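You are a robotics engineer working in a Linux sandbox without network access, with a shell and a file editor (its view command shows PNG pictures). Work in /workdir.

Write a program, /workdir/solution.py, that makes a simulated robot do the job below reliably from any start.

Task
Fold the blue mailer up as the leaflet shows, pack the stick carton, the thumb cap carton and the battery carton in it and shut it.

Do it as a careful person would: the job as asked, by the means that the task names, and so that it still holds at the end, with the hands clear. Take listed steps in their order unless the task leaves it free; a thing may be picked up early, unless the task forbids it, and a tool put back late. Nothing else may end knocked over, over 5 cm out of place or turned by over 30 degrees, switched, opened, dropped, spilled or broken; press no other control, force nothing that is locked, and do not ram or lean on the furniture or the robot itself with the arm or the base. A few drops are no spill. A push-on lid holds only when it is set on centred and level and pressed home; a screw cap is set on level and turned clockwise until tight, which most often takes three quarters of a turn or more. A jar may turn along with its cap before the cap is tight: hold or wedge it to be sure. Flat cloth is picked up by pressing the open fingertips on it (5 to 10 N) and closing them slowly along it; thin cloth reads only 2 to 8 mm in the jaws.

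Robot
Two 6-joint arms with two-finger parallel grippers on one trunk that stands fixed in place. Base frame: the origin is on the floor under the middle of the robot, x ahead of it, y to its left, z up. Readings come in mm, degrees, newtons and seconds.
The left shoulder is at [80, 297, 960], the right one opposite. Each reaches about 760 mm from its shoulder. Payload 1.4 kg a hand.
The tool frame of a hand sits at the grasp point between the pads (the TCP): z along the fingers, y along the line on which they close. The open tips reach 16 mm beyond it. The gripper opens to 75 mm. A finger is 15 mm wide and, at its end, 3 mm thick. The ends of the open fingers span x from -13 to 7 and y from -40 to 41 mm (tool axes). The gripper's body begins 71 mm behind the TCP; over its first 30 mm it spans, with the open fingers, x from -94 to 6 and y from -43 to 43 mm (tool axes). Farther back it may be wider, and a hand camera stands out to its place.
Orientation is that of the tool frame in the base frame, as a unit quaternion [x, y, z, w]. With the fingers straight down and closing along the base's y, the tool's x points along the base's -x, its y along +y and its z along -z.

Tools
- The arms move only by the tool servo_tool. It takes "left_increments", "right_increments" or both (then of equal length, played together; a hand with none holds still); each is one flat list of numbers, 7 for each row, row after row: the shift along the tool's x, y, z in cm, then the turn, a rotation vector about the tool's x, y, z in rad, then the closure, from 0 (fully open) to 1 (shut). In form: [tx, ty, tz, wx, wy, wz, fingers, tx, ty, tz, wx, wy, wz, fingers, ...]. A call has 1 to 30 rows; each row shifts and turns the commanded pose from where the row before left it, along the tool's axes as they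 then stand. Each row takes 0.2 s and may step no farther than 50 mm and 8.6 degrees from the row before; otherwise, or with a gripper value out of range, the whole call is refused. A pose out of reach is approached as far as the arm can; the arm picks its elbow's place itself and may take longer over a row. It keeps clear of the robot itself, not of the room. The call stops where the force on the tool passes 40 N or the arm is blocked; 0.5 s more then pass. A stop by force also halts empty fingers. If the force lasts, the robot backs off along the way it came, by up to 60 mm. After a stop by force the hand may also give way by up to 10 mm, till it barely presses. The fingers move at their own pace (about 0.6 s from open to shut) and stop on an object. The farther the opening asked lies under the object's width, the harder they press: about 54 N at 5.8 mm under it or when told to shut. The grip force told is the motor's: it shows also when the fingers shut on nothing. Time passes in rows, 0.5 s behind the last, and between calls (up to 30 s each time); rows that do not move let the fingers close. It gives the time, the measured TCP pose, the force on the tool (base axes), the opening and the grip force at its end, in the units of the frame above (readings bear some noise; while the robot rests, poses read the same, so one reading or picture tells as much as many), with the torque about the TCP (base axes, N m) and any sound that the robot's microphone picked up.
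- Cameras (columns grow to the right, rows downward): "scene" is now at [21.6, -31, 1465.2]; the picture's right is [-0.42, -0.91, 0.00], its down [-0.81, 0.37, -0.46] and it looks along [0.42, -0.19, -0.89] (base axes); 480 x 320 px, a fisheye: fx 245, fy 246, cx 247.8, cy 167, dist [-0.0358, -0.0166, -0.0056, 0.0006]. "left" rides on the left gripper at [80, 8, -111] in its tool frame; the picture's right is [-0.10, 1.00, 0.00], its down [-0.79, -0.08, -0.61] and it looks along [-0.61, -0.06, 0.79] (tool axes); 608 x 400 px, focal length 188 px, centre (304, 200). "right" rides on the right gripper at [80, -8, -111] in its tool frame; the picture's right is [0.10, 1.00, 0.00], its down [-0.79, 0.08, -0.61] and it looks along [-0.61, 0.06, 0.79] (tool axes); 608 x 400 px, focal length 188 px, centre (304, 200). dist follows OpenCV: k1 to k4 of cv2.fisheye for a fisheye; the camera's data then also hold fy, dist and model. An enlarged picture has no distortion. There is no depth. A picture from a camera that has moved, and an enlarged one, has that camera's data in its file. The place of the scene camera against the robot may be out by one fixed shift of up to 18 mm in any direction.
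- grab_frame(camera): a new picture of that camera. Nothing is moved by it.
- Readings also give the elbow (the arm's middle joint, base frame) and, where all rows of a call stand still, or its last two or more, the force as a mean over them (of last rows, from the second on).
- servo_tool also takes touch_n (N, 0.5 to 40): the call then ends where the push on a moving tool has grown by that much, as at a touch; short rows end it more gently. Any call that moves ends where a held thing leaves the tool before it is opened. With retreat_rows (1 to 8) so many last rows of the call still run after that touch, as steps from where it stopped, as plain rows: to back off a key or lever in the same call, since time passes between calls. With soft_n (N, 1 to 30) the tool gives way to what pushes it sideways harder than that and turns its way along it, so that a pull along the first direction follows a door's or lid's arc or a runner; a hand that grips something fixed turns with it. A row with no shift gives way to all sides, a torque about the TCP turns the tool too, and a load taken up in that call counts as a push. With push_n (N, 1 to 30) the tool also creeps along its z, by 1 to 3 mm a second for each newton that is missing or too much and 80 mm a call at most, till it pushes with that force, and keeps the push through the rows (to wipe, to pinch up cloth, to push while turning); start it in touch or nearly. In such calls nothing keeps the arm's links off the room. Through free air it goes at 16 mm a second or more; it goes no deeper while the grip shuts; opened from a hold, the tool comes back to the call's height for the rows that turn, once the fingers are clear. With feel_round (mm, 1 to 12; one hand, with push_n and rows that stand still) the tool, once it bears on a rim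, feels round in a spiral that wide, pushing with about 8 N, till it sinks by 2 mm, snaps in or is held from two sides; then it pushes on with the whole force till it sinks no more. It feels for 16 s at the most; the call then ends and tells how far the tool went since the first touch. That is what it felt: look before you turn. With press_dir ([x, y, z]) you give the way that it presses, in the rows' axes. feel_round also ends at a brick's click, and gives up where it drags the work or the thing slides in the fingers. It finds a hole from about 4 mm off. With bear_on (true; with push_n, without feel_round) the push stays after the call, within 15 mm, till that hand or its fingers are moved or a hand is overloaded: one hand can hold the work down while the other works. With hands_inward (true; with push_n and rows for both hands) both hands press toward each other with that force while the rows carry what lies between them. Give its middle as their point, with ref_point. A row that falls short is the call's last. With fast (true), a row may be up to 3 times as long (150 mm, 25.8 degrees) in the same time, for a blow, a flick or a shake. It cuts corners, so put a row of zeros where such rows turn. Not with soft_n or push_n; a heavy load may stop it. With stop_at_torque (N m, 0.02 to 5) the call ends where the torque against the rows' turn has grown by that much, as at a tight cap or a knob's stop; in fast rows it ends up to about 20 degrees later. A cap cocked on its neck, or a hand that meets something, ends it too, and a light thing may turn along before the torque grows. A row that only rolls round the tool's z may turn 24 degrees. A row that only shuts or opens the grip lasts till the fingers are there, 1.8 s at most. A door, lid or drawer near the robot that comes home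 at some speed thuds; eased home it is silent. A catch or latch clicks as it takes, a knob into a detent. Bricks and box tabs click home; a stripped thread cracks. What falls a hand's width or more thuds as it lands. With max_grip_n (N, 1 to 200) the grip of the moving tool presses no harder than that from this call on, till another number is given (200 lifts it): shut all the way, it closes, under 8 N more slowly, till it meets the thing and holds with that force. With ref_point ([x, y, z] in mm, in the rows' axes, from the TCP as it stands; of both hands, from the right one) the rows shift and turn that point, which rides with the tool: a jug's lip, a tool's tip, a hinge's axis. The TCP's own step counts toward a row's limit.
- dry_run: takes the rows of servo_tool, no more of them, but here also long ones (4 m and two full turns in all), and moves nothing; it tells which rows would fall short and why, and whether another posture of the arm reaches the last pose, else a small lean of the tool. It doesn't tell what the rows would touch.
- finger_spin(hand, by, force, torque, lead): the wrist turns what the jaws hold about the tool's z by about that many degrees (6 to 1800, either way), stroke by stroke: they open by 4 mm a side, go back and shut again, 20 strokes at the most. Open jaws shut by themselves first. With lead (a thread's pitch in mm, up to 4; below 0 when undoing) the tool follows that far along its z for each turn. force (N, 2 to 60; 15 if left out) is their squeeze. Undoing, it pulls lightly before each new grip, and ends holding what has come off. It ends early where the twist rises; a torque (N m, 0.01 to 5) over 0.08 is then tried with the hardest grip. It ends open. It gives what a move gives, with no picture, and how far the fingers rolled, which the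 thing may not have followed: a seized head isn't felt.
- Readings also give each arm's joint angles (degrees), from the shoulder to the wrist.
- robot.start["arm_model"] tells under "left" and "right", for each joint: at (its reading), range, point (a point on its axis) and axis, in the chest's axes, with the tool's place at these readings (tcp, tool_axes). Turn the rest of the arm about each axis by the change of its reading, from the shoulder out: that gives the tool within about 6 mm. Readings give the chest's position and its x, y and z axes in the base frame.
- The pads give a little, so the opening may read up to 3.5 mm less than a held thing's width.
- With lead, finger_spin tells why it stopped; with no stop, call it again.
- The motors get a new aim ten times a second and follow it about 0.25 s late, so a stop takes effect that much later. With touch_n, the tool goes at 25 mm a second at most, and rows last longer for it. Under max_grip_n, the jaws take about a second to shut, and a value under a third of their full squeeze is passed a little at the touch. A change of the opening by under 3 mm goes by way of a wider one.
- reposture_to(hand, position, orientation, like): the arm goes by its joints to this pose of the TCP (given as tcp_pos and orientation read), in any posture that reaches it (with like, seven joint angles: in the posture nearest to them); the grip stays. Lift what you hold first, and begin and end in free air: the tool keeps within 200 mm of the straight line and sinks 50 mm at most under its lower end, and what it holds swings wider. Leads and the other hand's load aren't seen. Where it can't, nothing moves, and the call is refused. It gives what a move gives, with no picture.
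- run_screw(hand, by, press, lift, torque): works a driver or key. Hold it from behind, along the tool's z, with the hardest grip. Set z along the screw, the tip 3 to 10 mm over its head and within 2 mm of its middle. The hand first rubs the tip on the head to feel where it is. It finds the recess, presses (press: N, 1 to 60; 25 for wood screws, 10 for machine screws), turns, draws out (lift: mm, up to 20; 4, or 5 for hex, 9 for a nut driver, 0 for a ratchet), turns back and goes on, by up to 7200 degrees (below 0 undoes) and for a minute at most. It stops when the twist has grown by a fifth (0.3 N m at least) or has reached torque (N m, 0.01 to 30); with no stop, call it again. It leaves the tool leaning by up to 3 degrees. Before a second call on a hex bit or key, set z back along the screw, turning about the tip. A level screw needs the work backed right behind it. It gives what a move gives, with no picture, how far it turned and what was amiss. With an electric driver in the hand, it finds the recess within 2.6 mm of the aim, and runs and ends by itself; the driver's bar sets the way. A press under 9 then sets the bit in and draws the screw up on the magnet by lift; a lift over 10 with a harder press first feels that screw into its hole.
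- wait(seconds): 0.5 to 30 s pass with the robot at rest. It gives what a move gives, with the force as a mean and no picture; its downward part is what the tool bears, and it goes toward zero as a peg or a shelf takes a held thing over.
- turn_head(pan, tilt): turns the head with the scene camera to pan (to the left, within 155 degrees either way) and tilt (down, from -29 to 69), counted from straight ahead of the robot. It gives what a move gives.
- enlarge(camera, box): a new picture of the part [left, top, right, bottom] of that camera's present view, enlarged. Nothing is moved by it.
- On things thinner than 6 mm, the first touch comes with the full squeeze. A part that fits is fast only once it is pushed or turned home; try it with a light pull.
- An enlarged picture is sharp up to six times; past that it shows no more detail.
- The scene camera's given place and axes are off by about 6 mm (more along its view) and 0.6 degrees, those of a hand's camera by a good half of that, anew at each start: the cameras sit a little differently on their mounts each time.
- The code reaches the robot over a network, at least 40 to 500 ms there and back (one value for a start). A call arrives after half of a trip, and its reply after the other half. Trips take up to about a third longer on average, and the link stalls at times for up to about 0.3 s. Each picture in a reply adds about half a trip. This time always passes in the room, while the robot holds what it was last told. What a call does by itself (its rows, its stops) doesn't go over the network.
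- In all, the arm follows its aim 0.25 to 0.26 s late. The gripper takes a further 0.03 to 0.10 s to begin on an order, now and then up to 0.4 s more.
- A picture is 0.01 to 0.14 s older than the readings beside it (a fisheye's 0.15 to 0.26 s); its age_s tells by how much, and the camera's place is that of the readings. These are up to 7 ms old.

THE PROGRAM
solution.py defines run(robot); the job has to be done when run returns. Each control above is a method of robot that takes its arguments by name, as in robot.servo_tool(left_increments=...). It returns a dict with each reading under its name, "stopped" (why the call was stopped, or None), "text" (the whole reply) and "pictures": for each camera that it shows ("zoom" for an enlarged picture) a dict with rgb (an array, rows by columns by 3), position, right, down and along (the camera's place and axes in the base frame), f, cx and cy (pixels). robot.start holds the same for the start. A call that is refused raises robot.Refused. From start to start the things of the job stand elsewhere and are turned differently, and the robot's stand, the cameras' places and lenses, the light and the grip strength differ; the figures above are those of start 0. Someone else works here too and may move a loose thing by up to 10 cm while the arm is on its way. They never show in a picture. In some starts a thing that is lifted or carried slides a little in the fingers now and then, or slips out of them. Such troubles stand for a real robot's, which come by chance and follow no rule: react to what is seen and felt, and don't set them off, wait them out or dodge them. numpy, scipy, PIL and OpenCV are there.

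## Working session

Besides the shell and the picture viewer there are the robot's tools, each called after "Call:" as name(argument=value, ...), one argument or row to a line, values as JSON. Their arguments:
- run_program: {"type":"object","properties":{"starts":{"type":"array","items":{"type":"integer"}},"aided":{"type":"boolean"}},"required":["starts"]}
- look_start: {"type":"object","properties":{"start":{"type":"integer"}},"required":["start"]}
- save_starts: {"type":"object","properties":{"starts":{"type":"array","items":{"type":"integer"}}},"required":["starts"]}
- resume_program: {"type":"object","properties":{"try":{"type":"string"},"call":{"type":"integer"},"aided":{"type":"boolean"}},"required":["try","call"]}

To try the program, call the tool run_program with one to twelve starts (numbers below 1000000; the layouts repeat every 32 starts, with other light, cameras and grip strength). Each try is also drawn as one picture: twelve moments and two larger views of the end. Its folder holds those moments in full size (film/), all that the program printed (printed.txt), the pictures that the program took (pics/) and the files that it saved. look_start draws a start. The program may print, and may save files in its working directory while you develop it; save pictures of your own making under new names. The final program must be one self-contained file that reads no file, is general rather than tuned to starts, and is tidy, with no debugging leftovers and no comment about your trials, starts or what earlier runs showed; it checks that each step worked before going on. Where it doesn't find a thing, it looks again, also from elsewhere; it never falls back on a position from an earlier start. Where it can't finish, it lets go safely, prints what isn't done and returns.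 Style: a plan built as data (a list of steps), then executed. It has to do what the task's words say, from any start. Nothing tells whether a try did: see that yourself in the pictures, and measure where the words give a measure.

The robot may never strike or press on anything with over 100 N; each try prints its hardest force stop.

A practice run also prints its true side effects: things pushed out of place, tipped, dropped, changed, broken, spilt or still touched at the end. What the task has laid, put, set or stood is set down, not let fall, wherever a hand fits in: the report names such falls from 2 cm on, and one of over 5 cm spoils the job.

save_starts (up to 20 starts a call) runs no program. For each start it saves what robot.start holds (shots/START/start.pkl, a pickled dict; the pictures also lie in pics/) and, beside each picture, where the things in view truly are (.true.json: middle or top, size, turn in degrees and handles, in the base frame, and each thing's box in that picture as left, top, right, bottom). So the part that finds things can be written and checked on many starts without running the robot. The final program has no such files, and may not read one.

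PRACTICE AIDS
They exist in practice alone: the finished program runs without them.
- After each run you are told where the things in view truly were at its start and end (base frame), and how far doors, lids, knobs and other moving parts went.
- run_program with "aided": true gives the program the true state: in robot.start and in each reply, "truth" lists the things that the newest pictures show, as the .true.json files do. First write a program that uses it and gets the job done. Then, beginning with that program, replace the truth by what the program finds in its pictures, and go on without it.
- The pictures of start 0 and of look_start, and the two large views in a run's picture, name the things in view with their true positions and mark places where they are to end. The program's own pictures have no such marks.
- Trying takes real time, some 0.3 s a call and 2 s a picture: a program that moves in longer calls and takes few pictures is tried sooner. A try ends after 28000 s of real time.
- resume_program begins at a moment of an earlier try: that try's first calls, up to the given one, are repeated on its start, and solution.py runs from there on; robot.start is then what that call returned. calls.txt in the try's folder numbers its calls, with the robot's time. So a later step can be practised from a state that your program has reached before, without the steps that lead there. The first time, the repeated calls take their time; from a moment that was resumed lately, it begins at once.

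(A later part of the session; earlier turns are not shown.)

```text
truly, parts that move: blue mailer right front ear turns from 90 (shut) to 0 (open) degrees: -0 at the start, -18.3 to 163.4 on the way, 89.5 at the end; blue mailer front wall turns from 90 (shut) to 0 (open) degrees: 0 at the start, -49.9 to 144.7 on the way, 89.2 at the end; blue mailer right outer wall turns from 90 (shut) to 0 (open) degrees: -0 at the start, -2.9 to 90.3 on the way, 89.6 at the end; blue mailer right wall top turns from 90 (shut) to 0 (open) degrees: -0 at the start, -1.7 to 98.4 on the way, 94.6 at the end; blue mailer right inner wall turns from 90 (shut) to 0 (open) degrees: -0 at the start, -1.7 to 110.3 on the way, 97.3 at the end; blue mailer left front ear turns from 90 (shut) to 0 (open) degrees: -0 at the start, -18.3 to 163.8 on the way, 89.9 at the end; blue mailer right back ear turns from 90 (shut) to 0 (open) degrees: 0 at the start, 0 to 137.7 on the way, 89.4 at the end; blue mailer back wall turns from 90 (shut) to 0 (open) degrees: -0 at the start, -0.5 to 139.2 on the way, 91.1 at the end
END

start 16: the program ran to its end; ended at 1005 s after 380 calls; force stops 0; side effects: none; picture: runs/101_start16/film.png
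truly, at the start (base frame, mm): blue mailer middle [449.0, 59.0, 741.0], turned -62.0 degrees; stick carton middle [658.0, -178.0, 748.0], turned 69.0 degrees; blue mailer inside top [453.0, 61.0, 743.0], turned -62.0 degrees; thumb cap carton middle [534.0, -217.0, 748.0], turned -104.0 degrees; battery carton middle [453.0, -211.0, 748.0], turned -49.0 degrees; blue mailer left front ear middle [323.0, 113.0, 741.0], turned to -0.0 degrees (shut 90.0, open 0.0); blue mailer front wall middle [373.0, 18.0, 741.0], turned to 0.0 degrees (shut 90.0, open 0.0); blue mailer left outer wall middle [391.0, 168.0, 741.0], turned to -0.0 degrees (shut 90.0, open 0.0); blue mailer left wall top middle [372.0, 202.0, 741.0], turned to -0.0 degrees (shut 90.0, open 0.0); blue mailer right front ear middle [425.0, -77.0, 741.0], turned to -0.0 degrees (shut 90.0, open 0.0); blue mailer left inner wall middle [354.0, 235.0, 741.0], turned to -0.0 degrees (shut 90.0, open 0.0); blue mailer right inner wall middle [545.0, -118.0, 741.0], turned to -0.0 degrees (shut 90.0, open 0.0); blue mailer left back ear middle [474.0, 194.0, 741.0], turned to 0.0 degrees (shut 90.0, open 0.0); blue mailer right outer wall middle [508.0, -50.0, 741.0], turned to -0.0 degrees (shut 90.0, open 0.0); blue mailer back wall middle [526.0, 100.0, 741.0], turned to -0.0 degrees (shut 90.0, open 0.0); blue mailer right back ear middle [576.0, 5.0, 741.0], turned to 0.0 degrees (shut 90.0, open 0.0)
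truly, at the end (base frame, mm): blue mailer middle [390.0, 54.0, 741.0], turned -137.0 degrees; stick carton middle [433.0, 98.0, 767.0], turned -47.0 degrees; blue mailer inside top [392.0, 51.0, 743.0], turned -137.0 degrees; thumb cap carton middle [421.0, 101.0, 751.0], turned 136.0 degrees; battery carton middle [382.0, 57.0, 751.0], turned -47.0 degrees; yellow lead middle [451.0, 424.0, 743.0]; black lead middle [451.0, 518.0, 743.0]; yellow plug middle [522.0, 401.0, 746.0], turned -90.0 degrees; yellow plug middle [522.0, 447.0, 746.0], turned -90.0 degrees; black plug middle [520.0, 495.0, 746.0], turned -90.0 degrees; black plug middle [520.0, 541.0, 746.0], turned -90.0 degrees; blue mailer left front ear middle [433.0, 132.0, 775.0], turned to 89.5 degrees (shut 90.0, open 0.0); blue mailer front wall middle [355.0, 91.0, 777.0], turned to 91.1 degrees (shut 90.0, open 0.0); blue mailer left wall top middle [452.0, 112.0, 813.0], turned to 86.9 degrees (shut 90.0, open 0.0); red plug middle [523.0, 589.0, 746.0], turned -90.0 degrees; blue mailer left lid wing middle [458.0, 88.0, 860.0], turned to 97.9 degrees (shut 90.0, open 0.0)
truly, parts that move: blue mailer left front ear turns from 90 (shut) to 0 (open) degrees: -0 at the start, -27.6 to 162.5 on the way, 89.5 at the end; blue mailer front wall turns from 90 (shut) to 0 (open) degrees: 0 at the start, -52.1 to 148.1 on the way, 91.1 at the end; blue mailer left outer wall turns from 90 (shut) to 0 (open) degrees: -0 at the start, -2.9 to 90.4 on the way, 89.6 at the end; blue mailer left wall top turns from 90 (shut) to 0 (open) degrees: -0 at the start, -0 to 95.9 on the way, 86.9 at the end; blue mailer right front ear turns from 90 (shut) to 0 (open) degrees: -0 at the start, -27.6 to 162.2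 on the way, 89.5 at the end; blue mailer left inner wall turns from 90 (shut) to 0 (open) degrees: -0 at the start, -0 to 110.1 on the way, 92.5 at the end; blue mailer right inner wall turns from 90 (shut) to 0 (open) degrees: -0 at the start, -1.6 to 111.3 on the way, 100.9 at the end; blue mailer left back ear turns from 90 (shut) to 0 (open) degrees: 0 at the start, -2.9 to 140 on the way, 89.5 at the end
END

start 20: the program ran to its end; ended at 1098 s after 376 calls; force stops 1, the hardest at 44 N; side effects: none; picture: runs/101_start20/film.png
truly, at the start (base frame, mm): blue mailer middle [371.0, 124.0, 741.0], turned -77.0 degrees; stick carton middle [353.0, -146.0, 748.0], turned 77.0 degrees; blue mailer inside top [375.0, 125.0, 743.0], turned -77.0 degrees; thumb cap carton middle [280.0, -86.0, 748.0], turned 89.0 degrees; battery carton middle [537.0, -58.0, 748.0], turned 136.0 degrees; blue mailer front wall middle [287.0, 104.0, 741.0], turned to 0.0 degrees (shut 90.0, open 0.0); blue mailer left front ear middle [263.0, 209.0, 741.0], turned to -0.0 degrees (shut 90.0, open 0.0); blue mailer right front ear middle [312.0, 0.0, 741.0], turned to -0.0 degrees (shut 90.0, open 0.0); blue mailer right inner wall middle [417.0, -71.0, 741.0], turned to -0.0 degrees (shut 90.0, open 0.0); blue mailer left outer wall middle [343.0, 245.0, 741.0], turned to -0.0 degrees (shut 90.0, open 0.0); blue mailer right wall top middle [408.0, -34.0, 741.0], turned to -0.0 degrees (shut 90.0, open 0.0); blue mailer right outer wall middle [399.0, 3.0, 741.0], turned to -0.0 degrees (shut 90.0, open 0.0); blue mailer back wall middle [456.0, 144.0, 741.0], turned to -0.0 degrees (shut 90.0, open 0.0); blue mailer left wall top middle [334.0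, 283.0, 741.0], turned to -0.0 degrees (shut 90.0, open 0.0); blue mailer left back ear middle [430.0, 249.0, 741.0], turned to 0.0 degrees (shut 90.0, open 0.0); blue mailer left inner wall middle [325.0, 320.0, 741.0], turned to -0.0 degrees (shut 90.0, open 0.0)
truly, at the end (base frame, mm): blue mailer middle [401.0, 19.0, 741.0], turned -90.0 degrees; blue mailer inside top [405.0, 19.0, 743.0], turned -90.0 degrees; battery carton middle [410.0, 15.0, 768.0], turned -179.0 degrees; yellow lead middle [352.0, 524.0, 743.0]; yellow plug middle [423.0, 501.0, 746.0], turned -90.0 degrees; yellow plug middle [423.0, 547.0, 746.0], turned -90.0 degrees; black lead middle [351.0, 618.0, 743.0]; black plug middle [420.0, 595.0, 746.0], turned -90.0 degrees; blue mailer left wall top middle [401.0, 104.0, 813.0], turned to 87.9 degrees (shut 90.0, open 0.0); blue mailer left front ear middle [371.0, 103.0, 776.0], turned to 89.9 degrees (shut 90.0, open 0.0); blue mailer left outer wall middle [401.0, 107.0, 777.0], turned to 89.6 degrees (shut 90.0, open 0.0); black plug middle [420.0, 641.0, 746.0], turned -90.0 degrees; blue mailer left lid wing middle [401.0, 94.0, 788.0], turned to 92.6 degrees (shut 90.0, open 0.0); blue mailer left inner wall middle [401.0, 100.0, 778.0], turned to 91.5 degrees (shut 90.0, open 0.0); blue mailer left back ear middle [429.0, 104.0, 775.0], turned to 89.5 degrees (shut 90.0, open 0.0); blue mailer right wall top middle [402.0, -67.0, 813.0], turned to 86.6 degrees (shut 90.0, open 0.0)
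truly, parts that move: blue mailer front wall turns from 90 (shut) to 0 (open) degrees: 0 at the start, -48.3 to 158.4 on the way, 89.2 at the end; blue mailer left front ear turns from 90 (shut) to 0 (open) degrees: -0 at the start, -63 to 166.7 on the way, 89.9 at the end; blue mailer right front ear turns from 90 (shut) to 0 (open) degrees: -0 at the start, -63 to 161.6 on the way, 89.5 at the end; blue mailer right inner wall turns from 90 (shut) to 0 (open) degrees: -0 at the start, -1.6 to 107.5 on the way, 92.8 at the end; blue mailer left outer wall turns from 90 (shut) to 0 (open) degrees: -0 at the start, -3 to 90.4 on the way, 89.6 at the end; blue mailer right wall top turns from 90 (shut) to 0 (open) degrees: -0 at the start, -1.7 to 98.3 on the way, 86.6 at the end; blue mailer right outer wall turns from 90 (shut) to 0 (open) degrees: -0 at the start, -2.8 to 90.3 on the way, 89.6 at the end; blue mailer back wall turns from 90 (shut) to 0 (open) degrees: -0 at the start, -0.1 to 138.7 on the way, 91.1 at the end
END

start 22: the program ran to its end; ended at 1117 s after 400 calls; force stops 1, the hardest at 40 N; side effects: order sticks was dropped, not set down; order caps was dropped, not set down; stick carton was let fall 5 cm into its place; thumb cap carton was let fall 9 cm into its place; picture: runs/101_start22/film.png
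truly, at the start (base frame, mm): blue mailer middle [283.0, 29.0, 741.0], turned -77.0 degrees; stick carton middle [381.0, -243.0, 748.0], turned -148.0 degrees; blue mailer inside top [287.0, 30.0, 743.0], turned -77.0 degrees; thumb cap carton middle [538.0, -124.0, 748.0], turned 102.0 degrees; battery carton middle [522.0, -219.0, 748.0], turned 95.0 degrees; blue mailer left outer wall middle [255.0, 150.0, 741.0], turned to -0.0 degrees (shut 90.0, open 0.0); blue mailer front wall middle [199.0, 10.0, 741.0], turned to -0.0 degrees (shut 90.0, open 0.0); blue mailer back wall middle [368.0, 49.0, 741.0], turned to -0.0 degrees (shut 90.0, open 0.0); blue mailer left front ear middle [175.0, 115.0, 741.0], turned to -0.0 degrees (shut 90.0, open 0.0); blue mailer left back ear middle [342.0, 153.0, 741.0], turned to 0.0 degrees (shut 90.0, open 0.0); blue mailer left wall top middle [246.0, 188.0, 741.0], turned to -0.0 degrees (shut 90.0, open 0.0); blue mailer right outer wall middle [311.0, -92.0, 741.0], turned to -0.0 degrees (shut 90.0, open 0.0); blue mailer right front ear middle [224.0, -95.0, 741.0], turned to -0.0 degrees (shut 90.0, open 0.0); blue mailer left inner wall middle [238.0, 225.0, 741.0], turned to -0.0 degrees (shut 90.0, open 0.0); blue mailer right back ear middle [391.0, -57.0, 741.0], turned to 0.0 degrees (shut 90.0, open 0.0); blue mailer lid middle [451.0, 68.0, 741.0], turned to -0.0 degrees (shut 90.0, open 0.0)
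truly, at the end (base frame, mm): blue mailer middle [404.0, 16.0, 741.0], turned -90.0 degrees; blue mailer inside top [408.0, 16.0, 743.0], turned -90.0 degrees; thumb cap carton middle [398.0, -4.0, 751.0], turned 2.0 degrees; yellow lead middle [301.0, 424.0, 743.0]; yellow plug middle [373.0, 401.0, 746.0], turned -90.0 degrees; yellow plug middle [373.0, 447.0, 746.0], turned -90.0 degrees; black lead middle [301.0, 518.0, 743.0]; black plug middle [370.0, 495.0, 746.0], turned -90.0 degrees; black plug middle [370.0, 541.0, 746.0], turned -90.0 degrees; red plug middle [373.0, 589.0, 746.0], turned -90.0 degrees; blue mailer left wall top middle [404.0, 102.0, 813.0], turned to 81.9 degrees (shut 90.0, open 0.0); blue mailer left front ear middle [375.0, 101.0, 776.0], turned to 89.7 degrees (shut 90.0, open 0.0); blue mailer left outer wall middle [404.0, 105.0, 777.0], turned to 89.7 degrees (shut 90.0, open 0.0); blue mailer left inner wall middle [404.0, 98.0, 779.0], turned to 97.5 degrees (shut 90.0, open 0.0); blue mailer left lid wing middle [404.0, 91.0, 788.0], turned to 96.0 degrees (shut 90.0, open 0.0); blue mailer left back ear middle [432.0, 101.0, 775.0], turned to 89.5 degrees (shut 90.0, open 0.0)
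truly, parts that move: blue mailer left outer wall turns from 90 (shut) to 0 (open) degrees: -0 at the start, -3.2 to 90.3 on the way, 89.7 at the end; blue mailer front wall turns from 90 (shut) to 0 (open) degrees: -0 at the start, -45.8 to 148.8 on the way, 89.2 at the end; blue mailer back wall turns from 90 (shut) to 0 (open) degrees: -0 at the start, -0 to 138.4 on the way, 91.1 at the end; blue mailer left front ear turns from 90 (shut) to 0 (open) degrees: -0 at the start, -28.5 to 158.9 on the way, 89.7 at the end; blue mailer left back ear turns from 90 (shut) to 0 (open) degrees: 0 at the start, -0.7 to 137.8 on the way, 89.5 at the end; blue mailer left wall top turns from 90 (shut) to 0 (open) degrees: -0 at the start, -0 to 98.7 on the way, 81.9 at the end; blue mailer right outer wall turns from 90 (shut) to 0 (open) degrees: -0 at the start, -1.1 to 90.4 on the way, 89.6 at the end; blue mailer right front ear turns from 90 (shut) to 0 (open) degrees: -0 at the start, -28.5 to 162.8 on the way, 89.5 at the end
END

start 25: the program ran to its end; ended at 680 s after 252 calls; force stops 0; side effects: spares box right back ear is still touched; picture: runs/101_start25/film.png
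truly, at the start (base frame, mm): blue mailer middle [384.0, 150.0, 741.0], turned -86.0 degrees; stick carton middle [513.0, -55.0, 748.0], turned -1.0 degrees; blue mailer inside top [388.0, 150.0, 743.0], turned -86.0 degrees; thumb cap carton middle [320.0, -68.0, 748.0], turned -86.0 degrees; battery carton middle [527.0, -133.0, 748.0], turned -160.0 degrees; blue mailer left outer wall middle [375.0, 274.0, 741.0], turned to -0.0 degrees (shut 90.0, open 0.0); blue mailer right inner wall middle [398.0, -50.0, 741.0], turned to -0.0 degrees (shut 90.0, open 0.0); blue mailer left front ear middle [290.0, 251.0, 741.0], turned to -0.0 degrees (shut 90.0, open 0.0); blue mailer left wall top middle [372.0, 313.0, 741.0], turned to -0.0 degrees (shut 90.0, open 0.0); blue mailer front wall middle [297.0, 144.0, 741.0], turned to -0.0 degrees (shut 90.0, open 0.0); blue mailer right wall top middle [396.0, -12.0, 741.0], turned to -0.0 degrees (shut 90.0, open 0.0); blue mailer left back ear middle [461.0, 264.0, 741.0], turned to 0.0 degrees (shut 90.0, open 0.0); blue mailer left inner wall middle [369.0, 350.0, 741.0], turned to -0.0 degrees (shut 90.0, open 0.0); blue mailer back wall middle [471.0, 157.0, 741.0], turned to -0.0 degrees (shut 90.0, open 0.0); blue mailer right front ear middle [306.0, 36.0, 741.0], turned to -0.0 degrees (shut 90.0, open 0.0); blue mailer right outer wall middle [393.0, 26.0, 741.0], turned to -0.0 degrees (shut 90.0, open 0.0)
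truly, at the end (base frame, mm): blue mailer middle [400.0, 40.0, 742.0], turned -102.0 degrees; stick carton middle [572.0, -202.0, 748.0], turned 0.0 degrees; blue mailer inside top [404.0, 39.0, 743.0], turned -102.0 degrees; thumb cap carton middle [510.0, -202.0, 748.0], turned 179.0 degrees; battery carton middle [527.0, -133.0, 748.0], turned -160.0 degrees; blue mailer right back ear middle [410.0, -49.0, 775.0], turned to 89.2 degrees (shut 90.0, open 0.0); blue mailer right outer wall middle [374.0, -81.0, 742.0], turned to 0.3 degrees (shut 90.0, open 0.0); blue mailer left lid wing middle [471.0, 130.0, 862.0], turned to 0.6 degrees (shut 90.0, open 0.0); blue mailer right front ear middle [323.0, -32.0, 782.0], turned to 85.9 degrees (shut 90.0, open 0.0); blue mailer right lid wing middle [428.0, -72.0, 862.0], turned to 0.5 degrees (shut 90.0, open 0.0); blue mailer right wall top middle [365.0, -119.0, 742.0], turned to 0.9 degrees (shut 90.0, open 0.0); blue mailer back wall middle [450.0, 29.0, 777.0], turned to 90.3 degrees (shut 90.0, open 0.0); blue mailer left back ear middle [449.0, 126.0, 775.0], turned to 65.6 degrees (shut 90.0, open 0.0); blue mailer left inner wall middle [432.0, 189.0, 786.0], turned to 64.9 degrees (shut 90.0, open 0.0); blue mailer lid middle [450.0, 29.0, 862.0], turned to -0.0 degrees (shut 90.0, open 0.0); blue mailer left front ear middle [348.0, 161.0, 765.0], turned to 0.3 degrees (shut 90.0, open 0.0)
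truly, parts that move: blue mailer left outer wall turns from 90 (shut) to 0 (open) degrees: -0 at the start, -2.9 to 90.2 on the way, 5.9 at the end; blue mailer right inner wall turns from 90 (shut) to 0 (open) degrees: -0 at the start, -0 to 0.9 on the way, 0.8 at the end; blue mailer left front ear turns from 90 (shut) to 0 (open) degrees: -0 at the start, -45.1 to 163 on the way, 0.3 at the end; blue mailer left wall top turns from 90 (shut) to 0 (open) degrees: -0 at the start, -0 to 68 on the way, 38.7 at the end; blue mailer front wall turns from 90 (shut) to 0 (open) degrees: -0 at the start, -50.4 to 153.1 on the way, 47.1 at the end; blue mailer right wall top turns from 90 (shut) to 0 (open) degrees: -0 at the start, -0 to 2.5 on the way, 0.9 at the end; blue mailer left back ear turns from 90 (shut) to 0 (open) degrees: 0 at the start, -2.3 to 141.1 on the way, 65.6 at the end; blue mailer left inner wall turns from 90 (shut) to 0 (open) degrees: -0 at the start, -0 to 113 on the way, 64.9 at the end
15 roll the left wall over its check failed

start 29: the program ran to its end; ended at 1201 s after 458 calls; force stops 2, the hardest at 40 N; side effects: none; picture: runs/101_start29/film.png
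truly, at the start (base frame, mm): blue mailer middle [348.0, 96.0, 741.0], turned -78.0 degrees; stick carton middle [420.0, -203.0, 748.0], turned -44.0 degrees; blue mailer inside top [352.0, 97.0, 743.0], turned -78.0 degrees; thumb cap carton middle [547.0, -184.0, 748.0], turned 98.0 degrees; battery carton middle [276.0, -207.0, 748.0], turned -92.0 degrees; blue mailer front wall middle [263.0, 78.0, 741.0], turned to 0.0 degrees (shut 90.0, open 0.0); blue mailer right front ear middle [287.0, -27.0, 741.0], turned to -0.0 degrees (shut 90.0, open 0.0); blue mailer right outer wall middle [374.0, -25.0, 741.0], turned to -0.0 degrees (shut 90.0, open 0.0); blue mailer back wall middle [433.0, 114.0, 741.0], turned to -0.0 degrees (shut 90.0, open 0.0); blue mailer left front ear middle [242.0, 183.0, 741.0], turned to -0.0 degrees (shut 90.0, open 0.0); blue mailer right inner wall middle [390.0, -100.0, 741.0], turned to -0.0 degrees (shut 90.0, open 0.0); blue mailer left outer wall middle [322.0, 217.0, 741.0], turned to -0.0 degrees (shut 90.0, open 0.0); blue mailer right wall top middle [382.0, -63.0, 741.0], turned to -0.0 degrees (shut 90.0, open 0.0); blue mailer right back ear middle [454.0, 9.0, 741.0], turned to 0.0 degrees (shut 90.0, open 0.0); blue mailer left back ear middle [409.0, 219.0, 741.0], turned to 0.0 degrees (shut 90.0, open 0.0); blue mailer left wall top middle [314.0, 255.0, 741.0], turned to -0.0 degrees (shut 90.0, open 0.0)
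truly, at the end (base frame, mm): blue mailer middle [403.0, 23.0, 741.0], turned -90.0 degrees; blue mailer inside top [407.0, 23.0, 743.0], turned -90.0 degrees; yellow lead middle [301.0, 424.0, 743.0]; yellow plug middle [373.0, 401.0, 746.0], turned -90.0 degrees; yellow plug middle [373.0, 447.0, 746.0], turned -90.0 degrees; black lead middle [301.0, 518.0, 743.0]; black plug middle [370.0, 495.0, 746.0], turned -90.0 degrees; black plug middle [370.0, 541.0, 746.0], turned -90.0 degrees; red plug middle [373.0, 589.0, 746.0], turned -90.0 degrees; blue mailer left wall top middle [403.0, 108.0, 813.0], turned to 85.2 degrees (shut 90.0, open 0.0); blue mailer left front ear middle [372.0, 108.0, 776.0], turned to 89.6 degrees (shut 90.0, open 0.0); blue mailer left outer wall middle [403.0, 112.0, 777.0], turned to 89.6 degrees (shut 90.0, open 0.0); blue mailer left inner wall middle [403.0, 105.0, 778.0], turned to 94.2 degrees (shut 90.0, open 0.0); blue mailer left lid wing middle [407.0, 96.0, 786.0], turned to 98.1 degrees (shut 90.0, open 0.0); blue mailer left back ear middle [432.0, 108.0, 776.0], turned to 89.4 degrees (shut 90.0, open 0.0); blue mailer right wall top middle [403.0, -62.0, 813.0], turned to 80.4 degrees (shut 90.0, open 0.0)
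truly, parts that move: blue mailer front wall turns from 90 (shut) to 0 (open) degrees: 0 at the start, -49.1 to 140.1 on the way, 87.6 at the end; blue mailer right front ear turns from 90 (shut) to 0 (open) degrees: -0 at the start, -7.4 to 162.7 on the way, 89.5 at the end; blue mailer right outer wall turns from 90 (shut) to 0 (open) degrees: -0 at the start, -0.2 to 90.3 on the way, 89.6 at the end; blue mailer back wall turns from 90 (shut) to 0 (open) degrees: -0 at the start, -0.1 to 139.1 on the way, 89.1 at the end; blue mailer left front ear turns from 90 (shut) to 0 (open) degrees: -0 at the start, -7.4 to 164.2 on the way, 89.6 at the end; blue mailer right inner wall turns from 90 (shut) to 0 (open) degrees: -0 at the start, -0 to 110.7 on the way, 99 at the end; blue mailer left outer wall turns from 90 (shut) to 0 (open) degrees: -0 at the start, -2.9 to 90.4 on the way, 89.6 at the end; blue mailer right wall top turns from 90 (shut) to 0 (open) degrees: -0 at the start, -0 to 90.7 on the way, 80.4 at the end
END

start 31: the program ran to its end; ended at 1056 s after 440 calls; force stops 1, the hardest at 40 N; side effects: none; picture: runs/101_start31/film.png
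truly, at the start (base frame, mm): blue mailer middle [361.0, 218.0, 741.0], turned -118.0 degrees; stick carton middle [321.0, -131.0, 748.0], turned 2.0 degrees; blue mailer inside top [364.0, 216.0, 743.0], turned -118.0 degrees; thumb cap carton middle [407.0, -24.0, 748.0], turned -108.0 degrees; battery carton middle [492.0, -64.0, 748.0], turned 119.0 degrees; blue mailer right inner wall middle [267.0, 40.0, 741.0], turned to -0.0 degrees (shut 90.0, open 0.0); blue mailer right wall top middle [285.0, 74.0, 741.0], turned to -0.0 degrees (shut 90.0, open 0.0); blue mailer right back ear middle [386.0, 82.0, 741.0], turned to 0.0 degrees (shut 90.0, open 0.0); blue mailer front wall middle [284.0, 258.0, 741.0], turned to 0.0 degrees (shut 90.0, open 0.0); blue mailer right lid wing middle [464.0, 46.0, 741.0], turned to 0.0 degrees (shut 90.0, open 0.0); blue mailer right outer wall middle [303.0, 108.0, 741.0], turned to -0.0 degrees (shut 90.0, open 0.0); blue mailer left front ear middle [336.0, 353.0, 741.0], turned to -0.0 degrees (shut 90.0, open 0.0); blue mailer right front ear middle [235.0, 162.0, 741.0], turned to -0.0 degrees (shut 90.0, open 0.0); blue mailer left outer wall middle [419.0, 327.0, 741.0], turned to -0.0 degrees (shut 90.0, open 0.0); blue mailer back wall middle [438.0, 177.0, 741.0], turned to -0.0 degrees (shut 90.0, open 0.0); blue mailer left wall top middle [437.0, 362.0, 741.0], turned to -0.0 degrees (shut 90.0, open 0.0)
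truly, at the end (base frame, mm): blue mailer middle [400.0, 19.0, 741.0], turned -89.0 degrees; stick carton middle [399.0, -8.0, 751.0], turned 1.0 degrees; blue mailer inside top [404.0, 20.0, 743.0], turned -89.0 degrees; thumb cap carton middle [398.0, 46.0, 751.0], turned -179.0 degrees; battery carton middle [404.0, 22.0, 768.0], turned 1.0 degrees; yellow lead middle [302.0, 524.0, 743.0]; yellow plug middle [373.0, 501.0, 746.0], turned -90.0 degrees; yellow plug middle [373.0, 547.0, 746.0], turned -90.0 degrees; black plug middle [370.0, 595.0, 746.0], turned -90.0 degrees; black lead middle [301.0, 618.0, 743.0]; black plug middle [370.0, 641.0, 746.0], turned -90.0 degrees; blue mailer left wall top middle [398.0, 105.0, 813.0], turned to 87.8 degrees (shut 90.0, open 0.0); blue mailer left front ear middle [369.0, 104.0, 776.0], turned to 89.8 degrees (shut 90.0, open 0.0); red plug middle [373.0, 689.0, 746.0], turned -90.0 degrees; blue mailer left outer wall middle [398.0, 108.0, 777.0], turned to 89.6 degrees (shut 90.0, open 0.0); blue mailer left lid wing middle [396.0, 92.0, 797.0], turned to 98.6 degrees (shut 90.0, open 0.0)
truly, parts that move: blue mailer right inner wall turns from 90 (shut) to 0 (open) degrees: -0 at the start, -1.6 to 107 on the way, 91.5 at the end; blue mailer right wall top turns from 90 (shut) to 0 (open) degrees: -0 at the start, -1.6 to 97.8 on the way, 87.8 at the end; blue mailer right back ear turns from 90 (shut) to 0 (open) degrees: 0 at the start, 0 to 150.2 on the way, 89.4 at the end; blue mailer front wall turns from 90 (shut) to 0 (open) degrees: 0 at the start, -49.1 to 148.8 on the way, 89.2 at the end; blue mailer right lid wing turns from 90 (shut) to 0 (open) degrees: 0 at the start, 0 to 164.8 on the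 way, 96.8 at the end; blue mailer right outer wall turns from 90 (shut) to 0 (open) degrees: -0 at the start, -2.9 to 90.3 on the way, 89.6 at the end; blue mailer left front ear turns from 90 (shut) to 0 (open) degrees: -0 at the start, -28.5 to 163 on the way, 89.8 at the end; blue mailer right front ear turns from 90 (shut) to 0 (open) degrees: -0 at the start, -28.5 to 157.3 on the way, 89.5 at the end
END
```

```bash
cd /workdir; cp -r src keep/src_101; wc -l src/*; ls runs | tail -20
```

```text
  104 src/dbg.py
  153 src/p0_geom.py
  214 src/p1_arm.py
  352 src/p2_vision.py
   44 src/p3_calib.py
  208 src/p4_job.py
  306 src/p5_flat.py
  402 src/p6_fold.py
  105 src/p7_plan.py
 1888 total
100_start16
100_start20
100_start25
100_start29
100_start3
100_start5
100_start7
100_start9
101_start0
101_start1
101_start10
101_start13
101_start16
101_start20
101_start22
101_start25
101_start29
101_start3
101_start31
101_start9
```

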